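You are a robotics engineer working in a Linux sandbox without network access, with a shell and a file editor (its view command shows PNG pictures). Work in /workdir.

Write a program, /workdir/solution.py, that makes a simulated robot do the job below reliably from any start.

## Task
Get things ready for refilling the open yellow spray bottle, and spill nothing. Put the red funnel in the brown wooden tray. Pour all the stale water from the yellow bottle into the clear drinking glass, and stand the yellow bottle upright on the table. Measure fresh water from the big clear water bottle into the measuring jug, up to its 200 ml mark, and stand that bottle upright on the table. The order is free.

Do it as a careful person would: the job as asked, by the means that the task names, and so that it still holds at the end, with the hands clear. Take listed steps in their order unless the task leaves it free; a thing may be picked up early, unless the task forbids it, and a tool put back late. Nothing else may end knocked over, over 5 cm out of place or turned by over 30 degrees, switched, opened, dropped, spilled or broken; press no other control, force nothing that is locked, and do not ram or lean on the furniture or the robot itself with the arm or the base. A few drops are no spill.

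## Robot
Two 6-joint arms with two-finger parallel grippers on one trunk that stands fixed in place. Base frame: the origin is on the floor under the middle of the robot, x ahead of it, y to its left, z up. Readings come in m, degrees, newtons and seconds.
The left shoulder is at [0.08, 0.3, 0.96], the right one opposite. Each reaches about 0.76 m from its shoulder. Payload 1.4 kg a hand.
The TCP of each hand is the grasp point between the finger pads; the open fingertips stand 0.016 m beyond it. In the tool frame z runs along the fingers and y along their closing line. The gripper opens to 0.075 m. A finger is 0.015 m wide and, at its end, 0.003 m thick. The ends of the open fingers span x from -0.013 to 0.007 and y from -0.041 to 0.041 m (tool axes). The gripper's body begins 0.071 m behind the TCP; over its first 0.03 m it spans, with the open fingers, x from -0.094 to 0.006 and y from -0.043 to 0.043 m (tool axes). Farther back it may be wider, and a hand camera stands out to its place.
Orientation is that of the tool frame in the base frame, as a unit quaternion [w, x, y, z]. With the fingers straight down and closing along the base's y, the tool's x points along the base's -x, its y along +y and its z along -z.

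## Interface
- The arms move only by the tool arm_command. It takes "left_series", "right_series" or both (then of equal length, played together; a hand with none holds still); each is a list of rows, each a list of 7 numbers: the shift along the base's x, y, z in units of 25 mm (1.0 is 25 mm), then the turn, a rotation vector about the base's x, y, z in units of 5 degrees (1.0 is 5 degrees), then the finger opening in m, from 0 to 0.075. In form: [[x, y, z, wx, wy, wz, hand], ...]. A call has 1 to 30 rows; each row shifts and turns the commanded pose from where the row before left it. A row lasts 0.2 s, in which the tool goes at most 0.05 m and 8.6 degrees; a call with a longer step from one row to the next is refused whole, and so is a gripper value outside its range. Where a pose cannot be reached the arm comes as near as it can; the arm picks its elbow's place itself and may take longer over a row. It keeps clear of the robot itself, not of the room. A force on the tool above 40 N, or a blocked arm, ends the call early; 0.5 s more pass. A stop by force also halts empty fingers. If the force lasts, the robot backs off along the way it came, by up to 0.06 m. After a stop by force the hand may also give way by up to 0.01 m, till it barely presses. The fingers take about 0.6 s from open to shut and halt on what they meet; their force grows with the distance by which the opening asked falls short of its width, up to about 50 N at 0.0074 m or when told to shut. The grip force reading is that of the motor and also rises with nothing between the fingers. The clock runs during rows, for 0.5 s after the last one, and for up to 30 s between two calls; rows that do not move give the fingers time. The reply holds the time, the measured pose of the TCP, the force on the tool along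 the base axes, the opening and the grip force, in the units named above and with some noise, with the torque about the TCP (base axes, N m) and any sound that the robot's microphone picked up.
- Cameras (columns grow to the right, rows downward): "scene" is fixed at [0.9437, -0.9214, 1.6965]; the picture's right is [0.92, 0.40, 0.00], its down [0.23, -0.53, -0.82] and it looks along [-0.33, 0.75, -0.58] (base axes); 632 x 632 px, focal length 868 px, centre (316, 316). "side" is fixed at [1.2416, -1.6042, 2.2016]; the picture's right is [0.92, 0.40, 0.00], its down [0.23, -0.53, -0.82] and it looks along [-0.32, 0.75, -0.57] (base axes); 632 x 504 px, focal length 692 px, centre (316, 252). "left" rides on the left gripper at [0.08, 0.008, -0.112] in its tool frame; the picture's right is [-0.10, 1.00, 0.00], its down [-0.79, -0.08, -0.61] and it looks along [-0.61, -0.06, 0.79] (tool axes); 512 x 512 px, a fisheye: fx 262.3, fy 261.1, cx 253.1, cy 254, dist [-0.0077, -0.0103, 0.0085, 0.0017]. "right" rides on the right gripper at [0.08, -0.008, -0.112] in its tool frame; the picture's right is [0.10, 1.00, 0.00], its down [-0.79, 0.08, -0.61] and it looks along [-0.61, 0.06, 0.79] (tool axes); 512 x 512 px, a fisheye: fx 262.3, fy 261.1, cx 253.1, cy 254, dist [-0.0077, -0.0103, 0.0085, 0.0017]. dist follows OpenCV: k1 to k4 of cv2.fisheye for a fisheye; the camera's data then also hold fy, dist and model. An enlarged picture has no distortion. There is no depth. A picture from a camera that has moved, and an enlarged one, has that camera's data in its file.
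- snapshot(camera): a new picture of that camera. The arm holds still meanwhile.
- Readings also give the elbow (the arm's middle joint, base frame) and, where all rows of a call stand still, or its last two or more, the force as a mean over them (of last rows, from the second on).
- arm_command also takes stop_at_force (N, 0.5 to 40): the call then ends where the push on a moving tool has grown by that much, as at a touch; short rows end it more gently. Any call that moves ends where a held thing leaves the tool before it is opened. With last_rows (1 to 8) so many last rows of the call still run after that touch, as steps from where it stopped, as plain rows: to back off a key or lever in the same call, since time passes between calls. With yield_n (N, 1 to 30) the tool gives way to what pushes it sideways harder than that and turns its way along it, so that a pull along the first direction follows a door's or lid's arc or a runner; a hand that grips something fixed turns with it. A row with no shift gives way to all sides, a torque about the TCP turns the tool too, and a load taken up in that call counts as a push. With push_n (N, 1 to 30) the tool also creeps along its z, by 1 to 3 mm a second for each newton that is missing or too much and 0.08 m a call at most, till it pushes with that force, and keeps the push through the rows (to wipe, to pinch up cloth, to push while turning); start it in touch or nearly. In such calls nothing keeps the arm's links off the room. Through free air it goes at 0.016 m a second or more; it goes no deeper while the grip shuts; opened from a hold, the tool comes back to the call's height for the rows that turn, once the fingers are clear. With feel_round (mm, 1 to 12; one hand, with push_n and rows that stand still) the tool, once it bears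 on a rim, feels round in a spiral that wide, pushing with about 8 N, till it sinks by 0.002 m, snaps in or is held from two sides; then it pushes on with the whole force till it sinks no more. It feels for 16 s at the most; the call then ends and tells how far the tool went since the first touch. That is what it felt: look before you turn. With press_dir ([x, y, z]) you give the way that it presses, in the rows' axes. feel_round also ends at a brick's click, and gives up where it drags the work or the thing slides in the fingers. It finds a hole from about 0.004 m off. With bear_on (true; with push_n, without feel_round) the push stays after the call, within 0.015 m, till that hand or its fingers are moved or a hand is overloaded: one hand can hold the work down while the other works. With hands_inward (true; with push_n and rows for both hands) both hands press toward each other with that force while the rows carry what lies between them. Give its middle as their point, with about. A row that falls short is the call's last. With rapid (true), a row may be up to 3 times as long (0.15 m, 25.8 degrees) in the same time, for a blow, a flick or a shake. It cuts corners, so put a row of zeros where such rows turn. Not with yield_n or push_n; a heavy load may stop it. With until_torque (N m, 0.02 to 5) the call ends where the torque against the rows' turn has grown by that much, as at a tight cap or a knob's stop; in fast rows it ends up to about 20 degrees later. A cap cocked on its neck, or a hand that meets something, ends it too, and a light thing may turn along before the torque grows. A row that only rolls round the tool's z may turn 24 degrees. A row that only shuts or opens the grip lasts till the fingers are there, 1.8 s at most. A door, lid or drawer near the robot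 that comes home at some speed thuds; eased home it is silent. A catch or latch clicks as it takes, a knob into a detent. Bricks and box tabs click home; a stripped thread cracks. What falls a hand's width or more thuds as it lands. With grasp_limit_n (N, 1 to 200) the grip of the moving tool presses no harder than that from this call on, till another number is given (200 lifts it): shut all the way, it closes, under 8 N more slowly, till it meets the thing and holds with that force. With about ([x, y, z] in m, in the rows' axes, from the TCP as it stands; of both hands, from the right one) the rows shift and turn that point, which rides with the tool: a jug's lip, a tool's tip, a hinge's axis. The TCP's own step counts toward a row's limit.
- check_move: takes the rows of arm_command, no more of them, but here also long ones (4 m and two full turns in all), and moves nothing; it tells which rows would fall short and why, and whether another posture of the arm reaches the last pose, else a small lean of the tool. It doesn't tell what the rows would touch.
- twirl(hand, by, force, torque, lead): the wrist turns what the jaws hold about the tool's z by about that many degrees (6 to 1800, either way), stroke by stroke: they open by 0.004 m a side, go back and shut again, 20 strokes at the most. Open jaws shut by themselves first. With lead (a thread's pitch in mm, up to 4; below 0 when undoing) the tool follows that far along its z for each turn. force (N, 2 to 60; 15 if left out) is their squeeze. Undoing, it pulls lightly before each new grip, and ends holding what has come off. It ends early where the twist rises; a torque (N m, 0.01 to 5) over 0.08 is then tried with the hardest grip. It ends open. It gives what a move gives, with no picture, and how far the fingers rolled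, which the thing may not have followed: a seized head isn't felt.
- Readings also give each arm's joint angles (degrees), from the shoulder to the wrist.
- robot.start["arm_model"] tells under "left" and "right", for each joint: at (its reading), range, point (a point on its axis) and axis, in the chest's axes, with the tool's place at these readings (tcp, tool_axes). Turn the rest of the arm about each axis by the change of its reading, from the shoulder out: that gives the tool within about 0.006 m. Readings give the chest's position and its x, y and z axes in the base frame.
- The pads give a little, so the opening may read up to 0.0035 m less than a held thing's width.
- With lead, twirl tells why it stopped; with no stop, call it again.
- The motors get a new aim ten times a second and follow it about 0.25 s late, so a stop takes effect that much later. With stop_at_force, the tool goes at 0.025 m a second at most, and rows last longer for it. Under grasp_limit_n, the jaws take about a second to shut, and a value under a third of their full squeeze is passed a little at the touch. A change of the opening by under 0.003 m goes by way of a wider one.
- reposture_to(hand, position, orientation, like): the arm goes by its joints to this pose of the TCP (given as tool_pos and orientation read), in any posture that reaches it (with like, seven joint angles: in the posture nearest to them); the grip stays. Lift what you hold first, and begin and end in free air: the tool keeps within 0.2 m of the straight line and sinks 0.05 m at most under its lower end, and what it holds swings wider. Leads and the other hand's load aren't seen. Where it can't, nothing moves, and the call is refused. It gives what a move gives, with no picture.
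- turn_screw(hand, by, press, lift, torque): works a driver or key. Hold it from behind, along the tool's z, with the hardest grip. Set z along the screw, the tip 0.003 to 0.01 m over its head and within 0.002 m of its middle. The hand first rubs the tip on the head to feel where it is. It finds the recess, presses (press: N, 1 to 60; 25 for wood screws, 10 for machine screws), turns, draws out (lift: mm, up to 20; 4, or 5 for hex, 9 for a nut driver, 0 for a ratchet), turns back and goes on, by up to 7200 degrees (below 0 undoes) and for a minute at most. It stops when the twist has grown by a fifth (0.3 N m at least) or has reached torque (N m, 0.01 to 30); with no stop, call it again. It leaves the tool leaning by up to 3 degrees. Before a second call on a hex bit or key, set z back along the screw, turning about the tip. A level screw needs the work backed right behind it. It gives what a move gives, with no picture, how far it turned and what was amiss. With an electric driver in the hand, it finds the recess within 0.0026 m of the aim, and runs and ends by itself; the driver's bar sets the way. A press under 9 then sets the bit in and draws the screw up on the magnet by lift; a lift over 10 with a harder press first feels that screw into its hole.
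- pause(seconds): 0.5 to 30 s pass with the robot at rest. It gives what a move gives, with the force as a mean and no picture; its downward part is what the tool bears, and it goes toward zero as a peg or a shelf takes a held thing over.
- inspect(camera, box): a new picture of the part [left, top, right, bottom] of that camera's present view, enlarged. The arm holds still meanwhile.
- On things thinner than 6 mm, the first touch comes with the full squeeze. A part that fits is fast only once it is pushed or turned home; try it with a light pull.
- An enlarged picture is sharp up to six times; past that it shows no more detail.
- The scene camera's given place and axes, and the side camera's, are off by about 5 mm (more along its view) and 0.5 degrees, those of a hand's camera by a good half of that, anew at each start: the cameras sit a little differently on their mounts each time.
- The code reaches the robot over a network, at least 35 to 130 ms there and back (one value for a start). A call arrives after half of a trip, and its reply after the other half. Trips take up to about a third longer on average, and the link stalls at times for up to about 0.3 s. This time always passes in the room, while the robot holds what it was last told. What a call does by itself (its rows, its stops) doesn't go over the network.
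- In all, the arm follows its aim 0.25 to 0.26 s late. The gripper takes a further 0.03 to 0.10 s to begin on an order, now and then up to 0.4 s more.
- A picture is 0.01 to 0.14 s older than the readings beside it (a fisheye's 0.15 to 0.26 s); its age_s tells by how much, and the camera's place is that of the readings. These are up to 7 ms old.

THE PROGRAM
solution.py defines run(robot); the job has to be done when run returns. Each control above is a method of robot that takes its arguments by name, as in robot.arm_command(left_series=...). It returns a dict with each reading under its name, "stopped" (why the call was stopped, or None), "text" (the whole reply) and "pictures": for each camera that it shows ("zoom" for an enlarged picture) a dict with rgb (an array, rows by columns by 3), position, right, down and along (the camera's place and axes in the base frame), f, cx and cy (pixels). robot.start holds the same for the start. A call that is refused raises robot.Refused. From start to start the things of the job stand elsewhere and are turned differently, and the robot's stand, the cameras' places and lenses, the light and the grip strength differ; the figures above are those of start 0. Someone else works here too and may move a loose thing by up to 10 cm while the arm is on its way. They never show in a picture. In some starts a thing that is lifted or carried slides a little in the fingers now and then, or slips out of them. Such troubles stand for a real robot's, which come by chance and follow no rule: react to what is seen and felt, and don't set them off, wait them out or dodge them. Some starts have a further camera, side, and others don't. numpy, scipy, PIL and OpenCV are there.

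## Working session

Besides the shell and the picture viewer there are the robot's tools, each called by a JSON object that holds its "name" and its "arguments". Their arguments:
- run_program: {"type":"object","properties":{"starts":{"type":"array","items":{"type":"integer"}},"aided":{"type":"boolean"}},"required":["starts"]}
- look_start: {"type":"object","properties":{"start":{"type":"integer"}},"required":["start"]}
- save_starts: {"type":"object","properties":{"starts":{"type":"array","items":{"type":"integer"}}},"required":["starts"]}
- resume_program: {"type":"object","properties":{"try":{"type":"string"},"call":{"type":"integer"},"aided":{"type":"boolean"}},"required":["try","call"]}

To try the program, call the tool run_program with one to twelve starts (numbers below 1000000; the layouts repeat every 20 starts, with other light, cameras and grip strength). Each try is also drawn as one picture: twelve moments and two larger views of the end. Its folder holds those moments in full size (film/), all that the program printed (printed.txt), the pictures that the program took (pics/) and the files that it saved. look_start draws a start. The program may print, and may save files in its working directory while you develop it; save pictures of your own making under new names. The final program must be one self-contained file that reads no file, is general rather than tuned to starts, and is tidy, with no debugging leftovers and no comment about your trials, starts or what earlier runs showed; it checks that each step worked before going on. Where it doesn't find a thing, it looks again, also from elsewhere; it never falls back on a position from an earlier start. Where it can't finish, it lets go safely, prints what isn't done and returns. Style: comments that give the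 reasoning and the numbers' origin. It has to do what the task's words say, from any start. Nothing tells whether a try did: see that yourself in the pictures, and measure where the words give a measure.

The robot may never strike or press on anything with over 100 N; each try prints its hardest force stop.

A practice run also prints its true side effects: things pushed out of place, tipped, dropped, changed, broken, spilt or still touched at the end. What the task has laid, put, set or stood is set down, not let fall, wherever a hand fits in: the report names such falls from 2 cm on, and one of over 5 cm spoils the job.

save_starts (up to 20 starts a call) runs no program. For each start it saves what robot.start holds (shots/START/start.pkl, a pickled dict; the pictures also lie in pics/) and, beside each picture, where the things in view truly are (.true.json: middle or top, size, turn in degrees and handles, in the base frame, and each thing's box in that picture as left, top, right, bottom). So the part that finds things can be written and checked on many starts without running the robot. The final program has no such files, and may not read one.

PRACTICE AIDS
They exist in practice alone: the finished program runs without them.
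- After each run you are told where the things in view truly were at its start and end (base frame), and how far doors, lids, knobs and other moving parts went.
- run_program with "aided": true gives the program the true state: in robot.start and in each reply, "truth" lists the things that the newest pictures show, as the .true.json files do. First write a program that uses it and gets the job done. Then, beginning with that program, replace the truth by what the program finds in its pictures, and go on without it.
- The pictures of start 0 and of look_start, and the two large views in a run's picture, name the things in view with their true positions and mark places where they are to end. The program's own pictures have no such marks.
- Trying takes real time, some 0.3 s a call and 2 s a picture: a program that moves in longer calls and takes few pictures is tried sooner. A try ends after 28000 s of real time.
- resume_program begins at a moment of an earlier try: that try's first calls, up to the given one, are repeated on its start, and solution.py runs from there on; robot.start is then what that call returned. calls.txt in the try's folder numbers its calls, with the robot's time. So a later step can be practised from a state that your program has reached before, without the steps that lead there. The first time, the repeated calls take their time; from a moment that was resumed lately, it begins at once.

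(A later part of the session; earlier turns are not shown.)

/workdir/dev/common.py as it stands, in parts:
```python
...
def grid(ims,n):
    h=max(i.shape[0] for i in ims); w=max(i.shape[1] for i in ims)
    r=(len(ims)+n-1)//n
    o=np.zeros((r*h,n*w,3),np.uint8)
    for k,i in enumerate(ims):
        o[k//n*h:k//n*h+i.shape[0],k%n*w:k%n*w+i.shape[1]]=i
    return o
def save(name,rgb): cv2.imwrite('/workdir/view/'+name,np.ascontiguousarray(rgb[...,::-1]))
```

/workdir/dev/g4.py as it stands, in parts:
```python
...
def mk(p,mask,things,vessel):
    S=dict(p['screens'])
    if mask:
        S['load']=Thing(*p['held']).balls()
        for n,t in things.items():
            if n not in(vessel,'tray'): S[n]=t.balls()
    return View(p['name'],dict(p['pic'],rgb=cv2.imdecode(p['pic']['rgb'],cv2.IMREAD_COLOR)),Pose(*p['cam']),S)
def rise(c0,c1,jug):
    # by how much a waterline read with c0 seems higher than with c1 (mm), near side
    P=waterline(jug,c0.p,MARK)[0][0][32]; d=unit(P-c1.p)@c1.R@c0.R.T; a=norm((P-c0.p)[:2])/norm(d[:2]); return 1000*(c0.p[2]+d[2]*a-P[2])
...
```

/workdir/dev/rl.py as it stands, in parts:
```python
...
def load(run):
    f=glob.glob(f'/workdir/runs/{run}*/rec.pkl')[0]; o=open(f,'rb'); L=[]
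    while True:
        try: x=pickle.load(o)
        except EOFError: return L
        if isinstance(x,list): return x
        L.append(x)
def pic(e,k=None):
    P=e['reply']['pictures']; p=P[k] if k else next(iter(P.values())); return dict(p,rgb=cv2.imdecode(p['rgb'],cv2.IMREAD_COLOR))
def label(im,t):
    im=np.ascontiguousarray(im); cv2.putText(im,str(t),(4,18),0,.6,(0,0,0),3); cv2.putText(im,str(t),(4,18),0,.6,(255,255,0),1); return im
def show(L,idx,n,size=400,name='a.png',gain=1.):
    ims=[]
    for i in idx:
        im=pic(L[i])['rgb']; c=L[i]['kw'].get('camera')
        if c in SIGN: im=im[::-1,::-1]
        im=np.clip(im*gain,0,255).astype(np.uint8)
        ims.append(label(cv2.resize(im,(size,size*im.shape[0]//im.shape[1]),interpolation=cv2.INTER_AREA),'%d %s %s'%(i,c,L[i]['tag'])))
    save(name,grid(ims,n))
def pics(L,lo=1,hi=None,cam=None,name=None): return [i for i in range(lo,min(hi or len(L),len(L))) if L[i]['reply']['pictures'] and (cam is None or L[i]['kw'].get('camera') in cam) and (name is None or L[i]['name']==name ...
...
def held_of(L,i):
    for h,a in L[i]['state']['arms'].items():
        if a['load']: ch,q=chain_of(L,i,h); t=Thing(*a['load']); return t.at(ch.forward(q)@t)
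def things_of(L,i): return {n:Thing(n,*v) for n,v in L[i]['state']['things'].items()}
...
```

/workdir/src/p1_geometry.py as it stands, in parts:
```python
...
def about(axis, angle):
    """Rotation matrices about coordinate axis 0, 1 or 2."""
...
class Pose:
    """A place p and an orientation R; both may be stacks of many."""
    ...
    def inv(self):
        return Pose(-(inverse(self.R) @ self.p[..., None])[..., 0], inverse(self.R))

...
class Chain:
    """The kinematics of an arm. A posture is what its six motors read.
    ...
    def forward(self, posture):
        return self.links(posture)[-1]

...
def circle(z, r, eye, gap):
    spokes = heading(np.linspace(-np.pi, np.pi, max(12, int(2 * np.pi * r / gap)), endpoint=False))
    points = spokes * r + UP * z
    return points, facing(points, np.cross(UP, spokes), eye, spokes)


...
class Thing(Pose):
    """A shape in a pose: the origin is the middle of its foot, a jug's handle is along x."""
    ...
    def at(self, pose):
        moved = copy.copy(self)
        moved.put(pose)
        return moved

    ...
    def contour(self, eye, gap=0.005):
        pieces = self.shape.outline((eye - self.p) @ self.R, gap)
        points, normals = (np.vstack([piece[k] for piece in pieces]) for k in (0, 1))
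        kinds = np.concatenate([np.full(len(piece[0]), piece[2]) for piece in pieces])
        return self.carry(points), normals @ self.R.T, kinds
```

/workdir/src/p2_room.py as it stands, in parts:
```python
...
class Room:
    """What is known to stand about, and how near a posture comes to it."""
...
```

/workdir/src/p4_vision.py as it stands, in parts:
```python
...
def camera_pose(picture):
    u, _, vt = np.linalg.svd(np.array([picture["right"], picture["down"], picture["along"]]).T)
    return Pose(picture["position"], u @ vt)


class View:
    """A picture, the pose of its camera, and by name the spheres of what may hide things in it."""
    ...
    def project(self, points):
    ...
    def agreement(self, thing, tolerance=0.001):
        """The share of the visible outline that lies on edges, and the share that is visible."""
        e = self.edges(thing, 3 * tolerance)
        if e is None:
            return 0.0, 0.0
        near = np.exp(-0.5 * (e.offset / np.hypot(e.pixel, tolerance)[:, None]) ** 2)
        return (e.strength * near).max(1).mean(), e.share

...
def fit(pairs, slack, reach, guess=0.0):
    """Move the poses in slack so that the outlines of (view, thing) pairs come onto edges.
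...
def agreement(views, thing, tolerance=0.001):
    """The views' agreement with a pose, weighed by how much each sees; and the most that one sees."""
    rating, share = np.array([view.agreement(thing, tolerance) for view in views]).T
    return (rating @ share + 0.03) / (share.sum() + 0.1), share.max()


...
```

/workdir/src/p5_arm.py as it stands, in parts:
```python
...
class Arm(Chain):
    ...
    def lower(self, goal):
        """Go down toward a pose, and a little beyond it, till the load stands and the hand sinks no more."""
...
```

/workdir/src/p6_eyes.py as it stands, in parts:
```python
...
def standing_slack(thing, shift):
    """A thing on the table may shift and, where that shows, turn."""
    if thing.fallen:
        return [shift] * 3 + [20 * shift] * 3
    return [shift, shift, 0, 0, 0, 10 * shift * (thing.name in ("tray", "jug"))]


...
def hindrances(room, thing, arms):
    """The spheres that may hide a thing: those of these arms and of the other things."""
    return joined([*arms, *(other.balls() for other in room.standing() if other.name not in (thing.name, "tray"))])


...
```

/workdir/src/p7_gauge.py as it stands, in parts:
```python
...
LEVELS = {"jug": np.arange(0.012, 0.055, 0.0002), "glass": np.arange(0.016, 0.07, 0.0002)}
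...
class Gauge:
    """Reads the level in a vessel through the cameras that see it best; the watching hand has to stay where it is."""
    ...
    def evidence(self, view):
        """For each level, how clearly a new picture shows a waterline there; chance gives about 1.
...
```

View /workdir/view/a.png

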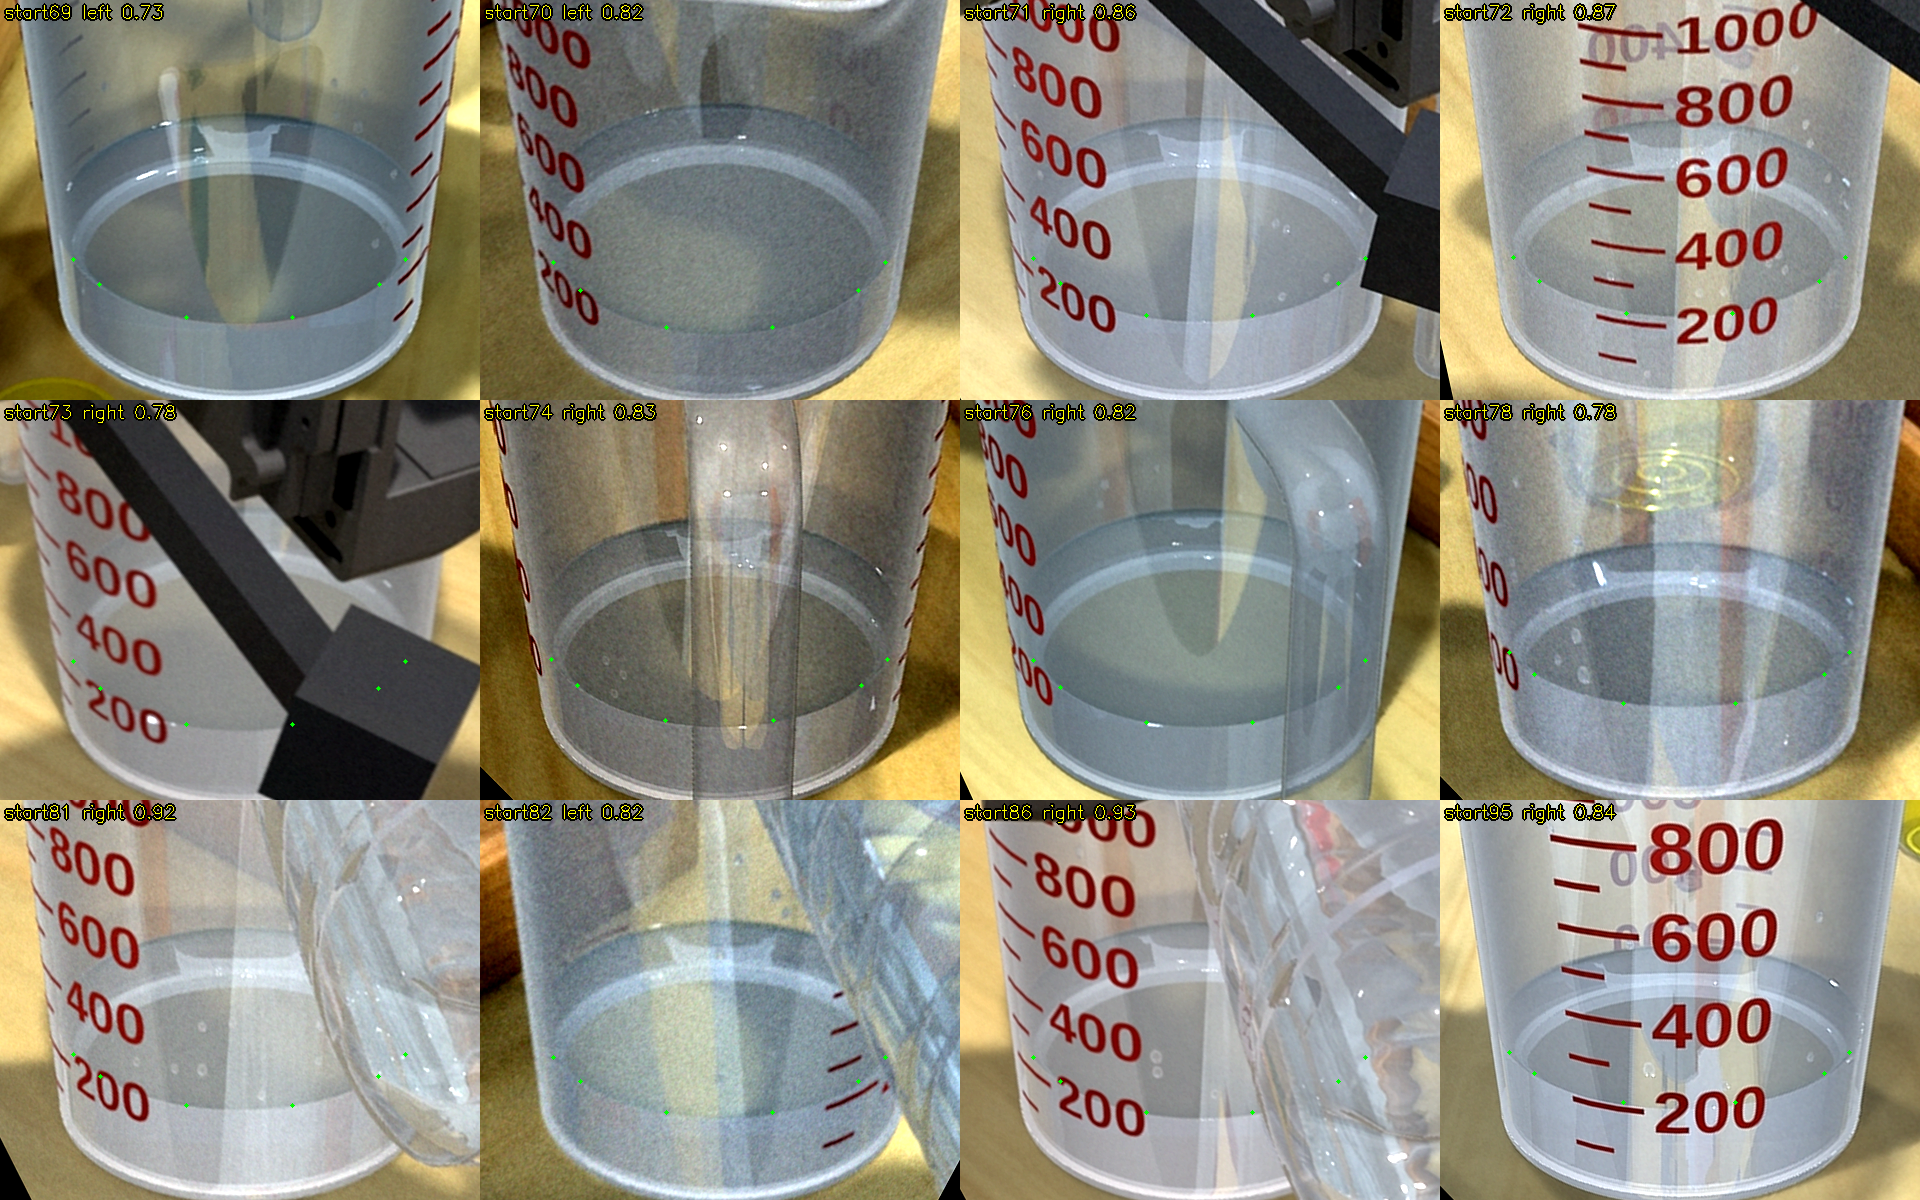

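```bash
cd /workdir/runs; export OMP_NUM_THREADS=1; awk '$1>=88 && $1<=150' 031_start82/log.txt | grep -v "hand " | cut -c1-170 | head -50; python - <<'EOF'
import sys; sys.path.insert(0,'/workdir/dev')
from rl import *
for run,t in (('031_start81',(.78,.14)),('031_start82',(.73,-.01))):
    L=load(run); last=None
    print(run,list(L[-1]['state']['fixed']))
    for i in range(1,len(L)):
        T=things_of(L,i)
        if 'tray' in T:
            p=((T['tray'].p[:2]-t)*1000).round().tolist()
            if p!=last: print(' ',i,p,{n[:3]:(x.p[:2]*1000).round().tolist() for n,x in T.items() if n in('jug','glass')}); last=p
EOF
python ../dev/g3.py 031_start70; grep level 031_start70/log.txt | grep -v None | sed -n 7,9p
```

```text
115 109s STOPPED stopped in row 5 (left hand): the held thing left the tool; the commanded pose is now the measured one
116 111s    regain
117 112s !! arrive the left arm was stopped: stopped in row 5 (left hand): the held thing left the tool; the commanded pose is now the measured one 
117 112s == clear_hands  wall 310
117 112s == put l yel wall 310
117 112s    way l 2 goal [-25  30 105  -4 -45 -34] gap 45
118 113s !! arrive the yellow bottle slides in the fingers 
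118 113s == put l yel wall 314
118 113s    way l 2 goal [-25  30 105  -4 -45 -34] gap 45
122 114s      load 0.76 d [ -0.3  -0.1 -56.5] tilt 0.7 > 2.7 w 0.024
126 119s      lowered: foot 17.3 tilt 1.1
139 131s    err {} 
139 131s == take big bottle wall 362
139 131s    way l 3 goal [ 12 -36  98  67   5  45] gap 71
150 142s    way r 3 goal [  5  14 142 -59   4  -1] gap 28
031_start81 ['scene']
  6 [11.0, -3.0] {'jug': [580.0, 129.0], 'gla': [333.0, 213.0]}
  11 [11.0, -2.0] {'jug': [582.0, 129.0], 'gla': [335.0, 212.0]}
  61 [2.0, -2.0] {'jug': [582.0, 129.0], 'gla': [335.0, 212.0]}
031_start82 ['scene']
  6 [13.0, -1.0] {'jug': [534.0, -71.0], 'gla': [380.0, 250.0]}
  11 [12.0, -1.0] {'jug': [533.0, -72.0], 'gla': [380.0, 249.0]}
  414 [1.0, -2.0] {'jug': [533.0, -72.0], 'gla': [380.0, 249.0]}
397 350s      level 18.2 mm 114 ml tilt 84.7
401 356s      level 19.0 mm 120 ml tilt 85.3
405 361s      level 21.2 mm 137 ml tilt 86.0
```

```bash
cd /workdir/dev; export OMP_NUM_THREADS=1; cat > h1.py <<'EOF'
from rl import *
L=load('031_start82')
for i in range(104,134):
    r=L[i]['reply']
    if 'time' in r:
        h=held_of(L,i+1); print(i,L[i]['name'][:7],r['time'],'tcp z %.0f'%((r['left_tool_pos'][2]-.75)*1000),'told z %.0f'%((Chain('left').forward(np.array(L[i+1]['state']['arms']['left']['told'])).p[2]-.75)*1000),'w %.1f F %.0f'%(r['left_gripper_width']*1000,r['left_gripper_force']),'fz',r['left_ft_force'][2],'foot %.0f'%((h.p[2]-.75)*1000) if h else '', [k for k in r if 'sound' in k.lower() or 'hear' in k.lower()])
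show(L,pics(L,104,132),4,450)
EOF
python h1.py
```

```text
104 arm_com 96.3 tcp z 87 told z 83 w 74.6 F 0 fz 2.6  []
105 arm_com 97.5 tcp z 84 told z 83 w 74.6 F 0 fz 0.3  []
106 arm_com 98.7 tcp z 87 told z 86 w 74.6 F 0 fz 0.6  []
108 arm_com 99.8 tcp z 86 told z 86 w 74.6 F 0 fz 1.9  []
109 arm_com 100.9 tcp z 87 told z 86 w 74.6 F 0 fz 1.6  []
110 arm_com 102.1 tcp z 87 told z 86 w 74.6 F 0 fz 1.0  []
112 arm_com 103.2 tcp z 88 told z 86 w 74.6 F 0 fz 1.6  []
113 arm_com 105.3 tcp z 88 told z 86 w 59.2 F 33 fz 1.0 foot -0 []
114 arm_com 106.9 tcp z 97 told z 112 w 59.2 F 33 fz -3.5 foot 7 []
115 arm_com 109.3 tcp z 145 told z 112 w 24.3 F 28 fz -1.0 foot 57 []
116 pause 110.8 tcp z 145 told z 112 w 24.0 F 33 fz 0.2 foot 57 []
117 repostu 111.7 tcp z 144 told z 112 w 24.0 F 33 fz 6.7 foot 55 []
118 arm_com 113.1 tcp z 148 told z 159 w 24.0 F 33 fz -2.9 foot 59 []
119 arm_com 114.3 tcp z 147 told z 157 w 24.0 F 33 fz -2.8 foot 58 []
123 arm_com 116.2 tcp z 162 told z 173 w 24.0 F 33 fz -1.8 foot 19 []
124 arm_com 117.2 tcp z 161 told z 168 w 24.0 F 32 fz -0.8 foot 18 []
125 arm_com 118.1 tcp z 160 told z 164 w 24.0 F 33 fz 1.1 foot 18 []
126 arm_com 119.1 tcp z 161 told z 160 w 24.0 F 33 fz 0.1 foot 17 []
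127 arm_com 120.0 tcp z 159 told z 160 w 24.0 F 33 fz 0.9  []
128 arm_com 122.0 tcp z 160 told z 160 w 74.6 F 0 fz 0.3  []
130 arm_com 123.5 tcp z 146 told z 142 w 74.6 F 0 fz 0.8  []
131 arm_com 124.4 tcp z 145 told z 140 w 74.6 F 0 fz 1.7  []
132 arm_com 125.4 tcp z 145 told z 138 w 74.6 F 0 fz 1.8  []
133 arm_com 126.3 tcp z 142 told z 136 w 74.6 F 0 fz 1.9  []
```

View /workdir/view/a.png

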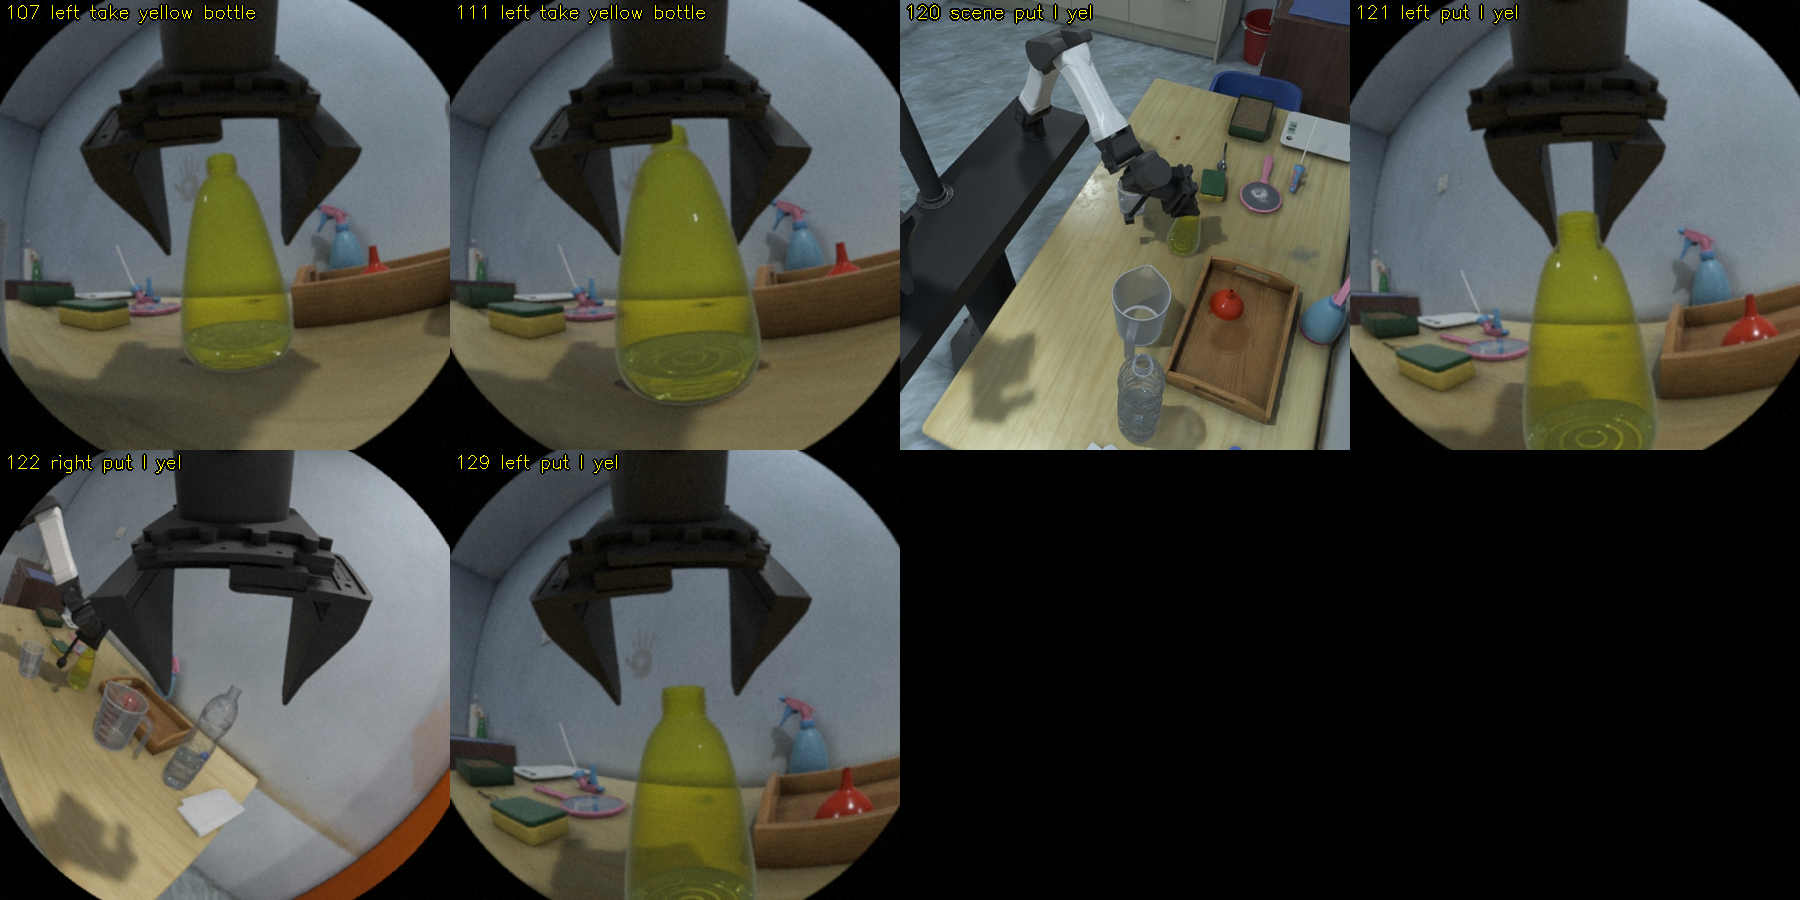

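```bash
cd /workdir/runs; export OMP_NUM_THREADS=1; for r in 023_* 024_* 030_* 031_*; do awk -v r=$r '/== (put|take)/{t=$6; if($4=="take")t="take"} /lowered/{print r,t,$5,$7}' $r/log.txt; done > /tmp/low.txt; for k in fun yel big take; do echo -n "$k: "; awk -v k=$k '$2==k{print $3}' /tmp/low.txt | sort -n | tr '\n' ' '; echo; done; awk '$3>5' /tmp/low.txt; cd ../dev; python g8.py jug /tmp/g/031_start70.pkl; cat > g11.py <<'EOF'
from g4 import *
class E:
    def enlarge(s,view,*a): p=s.P[view.name]; s.last=mk(p,0,{},''); return s.last
import matplotlib; 
EOF
python - <<'EOF'
import sys; sys.path.insert(0,'/workdir/dev')
from g4 import *
class E:
    def enlarge(s,view,*a): p=s.P[view.name]; s.last=mk(p,0,{},''); return s.last
s=pickle.load(open('/tmp/g/031_start70.pkl','rb'))[1]; print(s['names'])
T={k:Thing(k,*v) for k,v in s['things'].items()}; room=Room(); room.things=T; e=E()
g=Gauge.__new__(Gauge); g.eyes,g.vessel,g.levels=e,T['jug'],LEVELS['jug']; g.screens=hindrances(room,g.vessel,[s['pouring']])
for p in s['P']:
    if 400<p['i']<420:
        e.P={p['name']:p}; v=SimpleNamespace(name=p['name'],camera=Pose(*p['cam']),lens=s['ref'][p['name']]); u=g.evidence(v)
        c0=v.camera@camera_pose(v.lens).inv()@camera_pose(p['pic'])
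        print(p['i'],p['name'],p['level'],'%.1f (%.1f)'%(1000*g.levels[u.argmax()],u.max()),'agr %.2f rise %.1f'%(e.last.agreement(T['jug'])[0],rise(c0,e.last.camera,T['jug'])))
EOF
```

```text
fun: 9.1 9.6 9.7 9.9 9.9 10.1 10.4 10.7 10.8 10.8 10.8 10.8 11.1 11.2 11.3 11.3 11.3 11.3 11.4 12.2 12.2 12.4 12.4 12.4 12.9 13.2 13.2 13.2 13.5 13.7 14.4 15.3 15.5 15.6 16.8 18.4 19.2 19.3 20.9 21.5 21.7 23.9 24.7 29.2 
yel: -1.5 -1.3 -1.2 -1.0 -0.7 -0.6 -0.6 -0.5 -0.5 -0.4 -0.4 -0.4 -0.4 -0.3 -0.2 -0.2 0.0 0.1 0.3 0.4 0.5 0.6 0.6 0.7 0.7 0.9 1.0 1.1 1.2 1.3 1.4 1.4 1.8 1.9 1.9 2.1 2.1 2.3 2.4 2.5 3.2 5.6 8.2 11.0 14.3 17.3 
big: -4.9 -3.8 -3.7 -2.5 -1.7 -1.7 -1.6 -1.3 -1.0 -0.7 -0.6 -0.4 -0.4 -0.3 -0.3 -0.2 -0.1 -0.0 0.2 0.2 0.5 0.6 0.6 0.8 0.9 1.0 1.0 1.1 1.1 1.1 1.2 1.2 1.3 1.5 1.7 1.9 2.0 2.3 2.4 2.8 2.8 3.8 3.9 4.4 5.6 
take: 
023_start40 fun 10.8 1.0
023_start41 fun 21.7 20.4
023_start42 fun 11.4 0.7
023_start43 fun 9.9 1.1
023_start46 fun 9.9 0.5
023_start48 fun 21.5 0.4
023_start49 fun 13.5 0.9
023_start49 big 5.6 0.9
023_start53 fun 18.4 10.3
024_start44 fun 16.8 0.1
024_start45 fun 23.9 0.6
024_start47 fun 12.4 1.0
024_start50 fun 20.9 0.8
024_start51 fun 14.4 0.4
024_start52 fun 15.5 0.8
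024_start54 fun 12.4 1.2
024_start55 fun 13.2 0.6
024_start56 fun 12.2 1.4
024_start57 fun 9.1 1.1
024_start58 fun 13.2 1.2
024_start59 fun 10.8 1.2
024_start59 yel 8.2 0.8
030_start60 fun 11.1 0.6
030_start61 fun 29.2 20.2
030_start62 fun 11.2 0.6
030_start63 fun 10.8 1.3
030_start64 fun 12.9 0.8
030_start65 fun 13.2 1.2
030_start66 fun 11.3 0.7
030_start67 fun 12.2 0.5
030_start68 fun 19.2 0.7
030_start75 fun 11.3 1.1
030_start77 fun 9.6 0.8
030_start79 fun 10.7 0.6
030_start79 yel 11.0 1.1
031_start69 fun 15.3 1.2
031_start69 yel 14.3 0.7
031_start70 fun 10.1 0.9
031_start71 fun 10.8 0.6
031_start72 fun 11.3 0.9
031_start73 fun 19.3 10.9
031_start74 fun 10.4 1.1
031_start76 fun 15.6 0.7
031_start78 fun 9.7 0.7
031_start78 yel 5.6 1.0
031_start81 fun 24.7 20.7
031_start82 fun 12.4 1.1
031_start82 yel 17.3 1.1
031_start86 fun 11.3 1.2
031_start95 fun 13.7 0.8
70 last 29.2>29.2 fall 2.2 nones 13 differ 0 
['left']
401 left 19.0 19.0 (8.5) agr 0.82 rise 1.6
405 left 21.2 21.0 (8.2) agr 0.82 rise 1.6
409 left 25.5 25.6 (2.8) agr 0.82 rise 1.6
413 left 23.4 23.4 (7.4) agr 0.82 rise 1.5
417 left 23.7 23.6 (7.8) agr 0.82 rise 1.5
```

```bash
cd /workdir/dev; export OMP_NUM_THREADS=1; cat > h2.py <<'EOF'
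from rl import *
ims=[]
L=load('031_start70')
for i in (405,409):
    im=pic(L[i])['rgb'][::-1,::-1]; lo,hi=np.percentile(im,(1,99.5)); im=np.clip((im-lo)/(hi-lo)*255,0,255).astype(np.uint8); ims.append(label(cv2.resize(im,(700,700)),i))
for run,t in (('031_start81',(.78,.14)),('031_start82',(.73,-.01))):
    L=load(run); i=pics(L,cam=['scene'])[0]; st=L[12]['state']; v=View('scene',pic(L[i]),Pose(*st['fixed']['scene']),{})
    est=things_of(L,12)['tray']; tru=Thing('tray',(*t,.75),about(2,np.pi/2)); u=v.project(tru.p); x0,y0=(u-110).astype(int)
    im=cv2.resize(v.lens['rgb'][y0:y0+220,x0:x0+220],(700,700),interpolation=cv2.INTER_CUBIC)
    for th,c in ((est,(255,0,255)),(tru,(0,255,0))):
        for p in (v.project(th.contour(v.camera.p)[0])-(x0,y0)+.5)*700/220: cv2.circle(im,tuple(p.astype(int)),1,c,-1)
    f=tru.at(tru); fit([(v,f)],{f:standing_slack(f,.005)},.004); print(run,v.agreement(est),v.agreement(tru),v.agreement(f),(f.p-tru.p)*1000)
    ims.append(label(im,run))
save('a.png',grid(ims,2))
EOF
python h2.py
```

```text
031_start81 (np.float64(0.6393831766459775), np.float64(1.0)) (np.float64(0.6359583479782466), np.float64(1.0)) (np.float64(0.8817347198066358), np.float64(1.0)) [ 1.542 -2.14   0.   ]
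031_start82 (np.float64(0.7329317257287393), np.float64(1.0)) (np.float64(0.7759984838562679), np.float64(1.0)) (np.float64(0.8668697501064357), np.float64(1.0)) [ 0.406 -1.506  0.   ]
```

View /workdir/view/a.png

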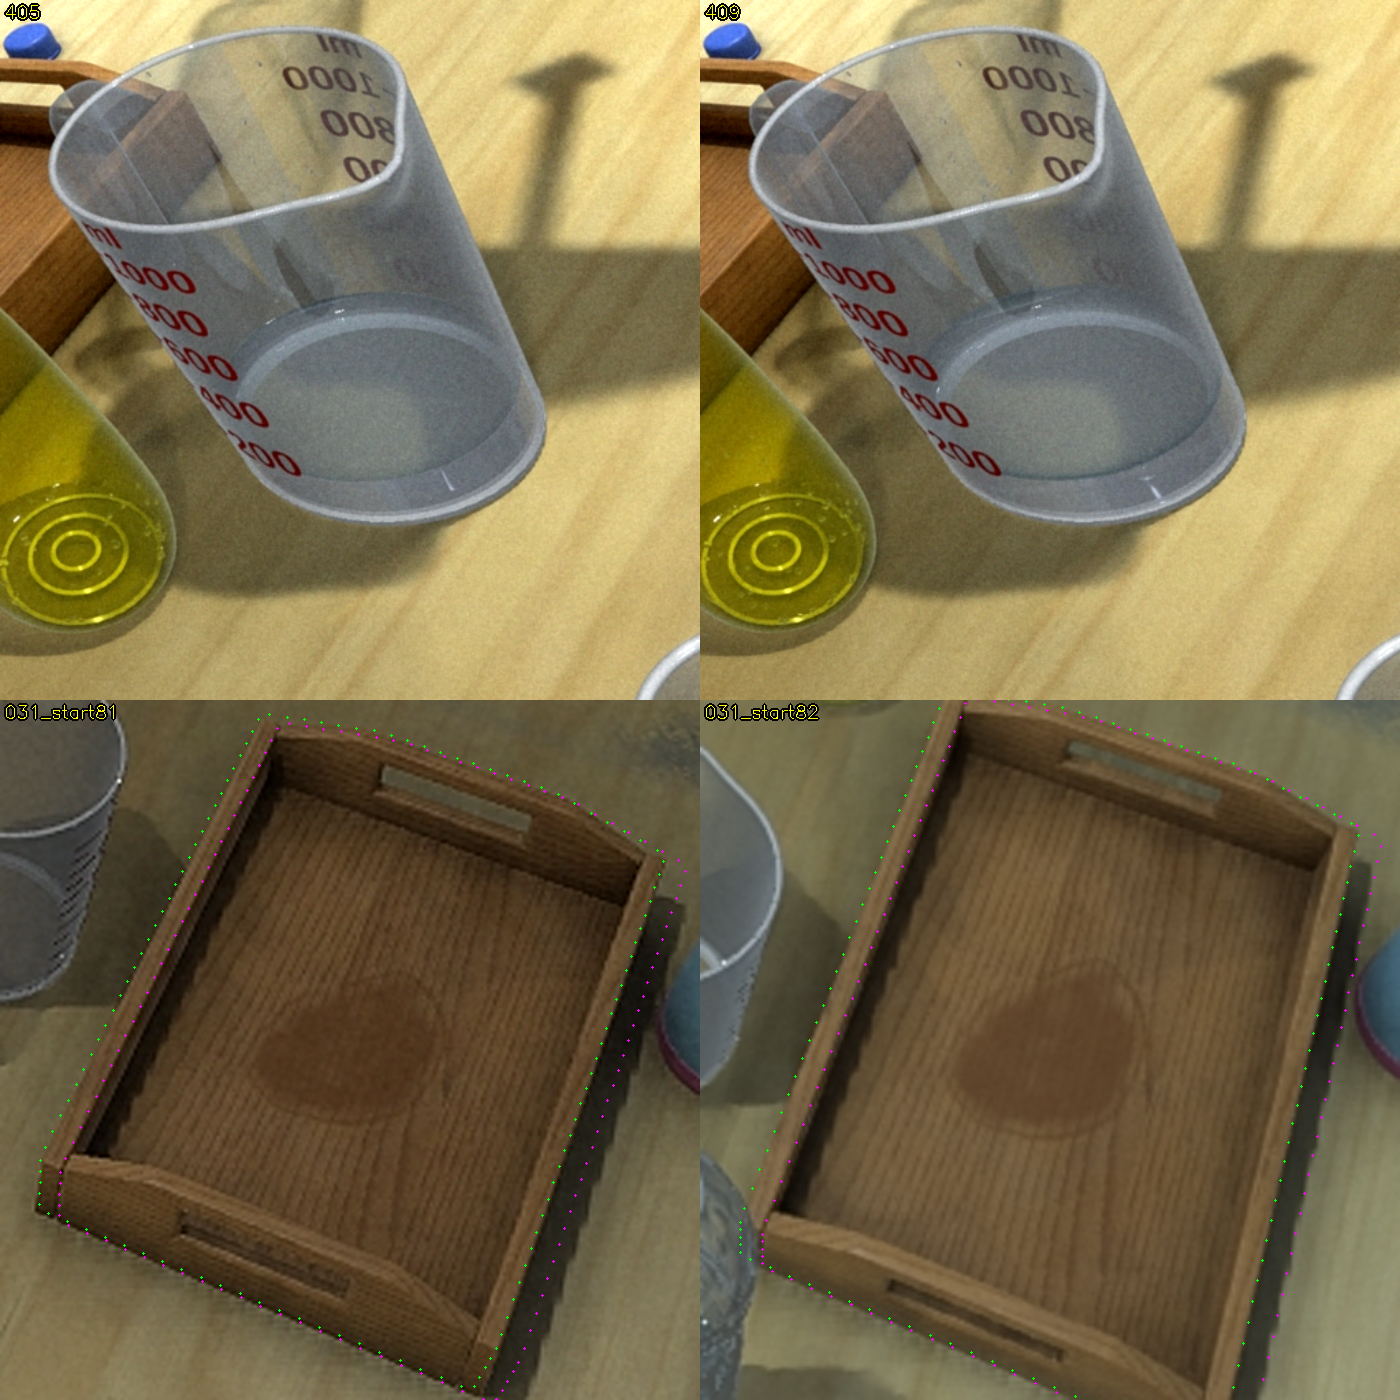

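```bash
cd /workdir; ls; wc -l src/*; cat dev/build.sh; cat dev/ed.py
```

```text
__pycache__
bak_src_0701
bak_src_0730
bak_src_0850
bak_src_1020
bak_src_1315
bak_src_1425
bak_src_1700
bak_src_1730
bak_src_1940
dev
pics
runs
shots
solution.py
src
start0
view
  351 src/p1_geometry.py
  240 src/p2_room.py
  159 src/p3_plans.py
  220 src/p4_vision.py
  204 src/p5_arm.py
  274 src/p6_eyes.py
   91 src/p7_gauge.py
  383 src/p8_job.py
 1922 total
#!/bin/bash
# build.sh [rec.py [experiment.py ...]]: the program, followed by these development files
cd /workdir/dev
cat ../src/p[0-9]_*.py "$@" > ../solution.py
python -m py_compile ../solution.py
def sub(path, pairs):
    s=open('/workdir/'+path).read()
    for a,b in pairs:
        assert s.count(a)==1,(path,a,s.count(a))
        s=s.replace(a,b)
    open('/workdir/'+path,'w').write(s)
def between(path,a,b,new):
    s=open('/workdir/'+path).read(); assert s.count(a)==1,(path,a,s.count(a)); i=s.index(a); j=s.index(b,i) if b else len(s); open('/workdir/'+path,'w').write(s[:i]+new+s[j:])
```

```bash
cd /workdir; cat src/p5*.py
```

```text
# ---------------------------------------------------------------------------
# Moving an arm, and learning from its camera where it truly is.
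# ---------------------------------------------------------------------------

TIPS = Pose((0, 0, 0))
# The sizes of a chain's errors. The hand is said to be 2 to 6 degrees off, and most of that lies in the wrist.
ERRORS = np.r_[rad([0.3, 0.7, 0.3, 3, 3, 3]), 0.03, 0.03, 0.03, rad([0.8, 1.3, 0.8])]
SQUEEZE = 40  # N; from about 55 N on the thin wall of the big bottle cracks
# Under more than this (N) the soft wrist hangs so far behind its command that rows end as "blocked".
# Moves by the joints don't, so the big bottle is carried by those, in short steps.
HEAVY = 1.5
DRIFT = np.r_[rad([0.4, 0.3, 0.3, 0.25, 0.25, 0.25]), np.zeros(6)]  # of the errors, by play and sag over a metre's way


class Trouble(Exception):
    """A step did not work out; the job may be tried again from where things stand."""


class Moved(Trouble):
    """A thing is no longer where the plan had it."""


class Slid(Trouble):
    """The held thing has slid so far that it should be set down and taken anew."""


class Dropped(Trouble):
    """The held thing has left the fingers."""

    def __init__(self, arm):
        super().__init__(f"the {arm.load.name} has slipped out of the fingers")
        self.arm, self.thing = arm, arm.held


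class Arm(Chain):
    def __init__(self, robot, side):
        super().__init__(side)
        self.robot, self.opening, self.load = robot, OPEN, None
        self.weight = 0  # as much of the load as the arm bears
        self.firm = None  # the least width of the jaws at which their hold is firm; None once it is not
        self.trim = np.zeros(6)  # what the soft joints must be told beyond where they are to go
        self.read(robot.start)
        self.told = self.posture  # the posture last commanded
        seen = self.tool.inv() @ camera_pose(robot.start["pictures"][side])
        self.mount = Pose((0.08, 0.008 * SIGN[side], -0.112), seen.R)
        # The covariance of the errors; however the hand is turned, its tips start within millimetres of the reading.
        self.doubt = np.diag(ERRORS**2)
        self.narrow(self.slopes(self.posture, TIPS), np.diag([1, 1, 1, 0, 0, 0]) / 0.003**2)
        self.first_doubt = self.doubt

    def read(self, reply):
        """The seven angles of a reply hold one idle joint, and are mirrored on the left."""
        self.angles, self.width, self.time = reply[self.side + "_joint angles"], reply[self.side + "_gripper_width"], reply["time"]
        a, mirror = rad(self.angles), -SIGN[self.side]
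        self.posture = np.array([mirror * a[0], a[1], a[3], a[4], mirror * (a[5] - np.pi / 2), mirror * a[6]])

    def note(self, reply):
        before = self.posture
        self.read(reply)
        self.doubt = self.doubt + np.diag(DRIFT**2) * (travel(before, self.posture) + 0.02)

    def slack(self, part, posture, doubt):
        """The covariance of the pose of a part that rides on the tool."""
        slopes = self.slopes(posture, part)
        return slopes @ doubt @ slopes.T

    def blur(self, posture):
        """How far off the fingertips may be in a posture."""
        return np.sqrt(np.trace(self.slack(TIPS, posture, self.doubt)[:3, :3]))

    def narrow(self, slopes, firmness):
        """The Kalman filter's update of the doubt."""
        doubt = np.linalg.inv(np.linalg.inv(self.doubt) + slopes.T @ firmness @ slopes)
        self.doubt = (doubt + doubt.T) / 2

    def learn(self, camera, firmness):
        """Take on the likeliest errors that put the hand's camera where it was found to be."""
        before = self.errors
        for _ in range(3):
            slopes = self.slopes(self.posture, self.mount)
            miss = (self.tool @ self.mount).step_to(camera) + slopes @ (self.errors - before)
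            slack = slopes @ self.doubt @ slopes.T + 1e-9 * np.eye(6)
            self.errors = before + self.doubt @ slopes.T @ np.linalg.solve(slack, miss)
        self.narrow(slopes, firmness / 3)  # neighbouring points of an outline err alike

    @property
    def tool(self):
        return self.forward(self.posture)

    @property
    def held(self):
        return self.load.at(self.tool @ self.load)

    def balls(self):
        return body(self, self.posture, self.width, self.load)

    def give(self, posture):
        """How far the joints give under what the arm bears."""
        return self.weight * self.sag(posture, self.load) if self.weight else 0

    def play(self, postures):
        """Command these postures, one for each row."""
        poses = Chain(self.side).forward(np.vstack([self.told, postures]))
        turns = deg(rotvec(poses.R[1:] @ inverse(poses.R[:-1])))
        rows = np.c_[np.diff(poses.p, axis=0) / 0.025, turns / 5, np.full(len(turns), self.opening)]
        self.arrive(self.robot.arm_command(**{self.side + "_series": rows.tolist()}, grasp_limit_n=SQUEEZE), postures[-1])

    def by_joints(self, posture):
        """Command a posture outright; returns the reply, or None if it is refused."""
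        tool = Chain(self.side).forward(posture)
        quaternion = np.roll(Rotation.from_matrix(tool.R).as_quat(), 1).tolist()
        try:
            return self.robot.reposture_to(hand=self.side, position=tool.p.tolist(), orientation=quaternion, like=self.angles)
        except self.robot.Refused:
            return None

    def arrive(self, reply, told):
        """Take in the reply to a move, and check that the load is still there and that nothing was met."""
        width = self.width
        self.note(reply)
        if self.load is not None and self.width < width - 0.005:
            self.note(self.robot.pause(seconds=1))  # the jaws may be on their way to shut
        if self.load is not None and self.width < GRIPS[self.load.name].width / 3:
            dropped, self.load, self.weight, self.firm = Dropped(self), None, 0, None
            self.regain(self.posture)
            raise dropped
        if reply["stopped"]:
            self.regain(self.told)
            raise Trouble(f"the {self.side} arm was stopped: {reply['stopped']}")
        self.told = told
        if self.firm and self.width < self.firm:
            self.firm = None
            raise Slid(f"the {self.load.name} slides in the fingers")

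    def regain(self, told):
        """A stop leaves the command wherever the tool then was; a move by the joints makes it known again."""
        reply = self.by_joints(told)
        if reply:
            self.note(reply)
        self.told = told if reply and not reply["stopped"] else self.posture - self.give(self.posture)

    def glide(self, goal, pace=1.0, rest=0):
        """Go to a posture in a straight line of the joints, easing in and out so that water stays calm."""
        start = self.told
        end = np.clip(goal + self.trim - self.give(goal), LOW + 0.005, HIGH - 0.005)
        poses = self.forward(np.linspace(start, end, 21))
        shift = norm(np.diff(poses.p, axis=0), axis=1).max() * 20
        swing = max(norm(rotvec(poses.R[1:] @ inverse(poses.R[:-1])), axis=1).max() * 20, np.abs(end - start).max())
        steps = max(shift / 0.045, swing / rad(8)) / pace  # a row may go 0.05 m and 8.6 degrees
        if self.weight > HEAVY:
            for told in np.linspace(start, end, int(steps) + 2)[1:]:
                reply = self.by_joints(told)
                if reply:
                    self.arrive(reply, told)
                else:
                    self.play(np.linspace(self.told, told, 4)[1:])
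            return
        calls = int(steps / 16) + 1  # easing takes pi / 2 times the rows, and a call has 30 at most
        ease = (1 - np.cos(np.linspace(0, np.pi, int(np.pi / 2 * steps / calls) + 2)[1:])) / 2
        for k in range(calls):
            shares = (k + np.append(ease, np.ones(rest * (k == calls - 1)))) / calls
            self.play(start + (end - start) * shares[:, None])

    def step(self, goal, pace=0.5):
        """Go to a posture near by, and learn from what is left over for the next step."""
        self.glide(goal, pace, rest=1)
        self.trim = np.clip(self.trim + 0.7 * (goal - self.posture), -rad(4), rad(4))

    def settle(self, goal, within=0.0015):
        for _ in range(4):
            self.step(goal)
            left = self.forward(goal).inv() @ self.tool
            if norm(left.p) < within and norm(rotvec(left.R)) < within * 10:
                return

    def reach(self, tool):
        """The posture for a tool pose."""
        q = self.solve(tool)
        if leeway(q).min() < -rad(1):
            raise Trouble(f"a pose is out of the {self.side} arm's reach")
        return q

    def slide(self, goal, stride=0.02):
        """Take the tool to a pose along a straight line, in strides that correct one another."""
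        start = self.tool
        for share in np.linspace(0, 1, int(norm(goal.p - start.p) / stride) + 2)[1:]:
            R = turn(rotvec(goal.R @ start.R.T) * share) @ start.R
            self.step(self.reach(Pose(start.p + (goal.p - start.p) * share, R)))

    def lower(self, goal):
        """Go down toward a pose, and a little beyond it, till the load stands and the hand sinks no more."""
        lags = []
        for height in np.arange(self.tool.p[2] - goal.p[2] - 0.004, -0.024, -0.004):
            self.glide(self.reach(goal.shifted(UP * height)), rest=1)
            lags.append(self.tool.p[2] - goal.p[2] - height)
            if lags[-1] > lags[0] + 0.005 and lags[-1] > lags[-2] + 0.0025:
                return

    def grip(self, opening):
        self.opening = opening
        self.play(np.tile(self.told, (5, 1)))
        self.doubt = self.doubt + np.diag(DRIFT**2) * 0.3  # a load that comes or goes bends the arm
```

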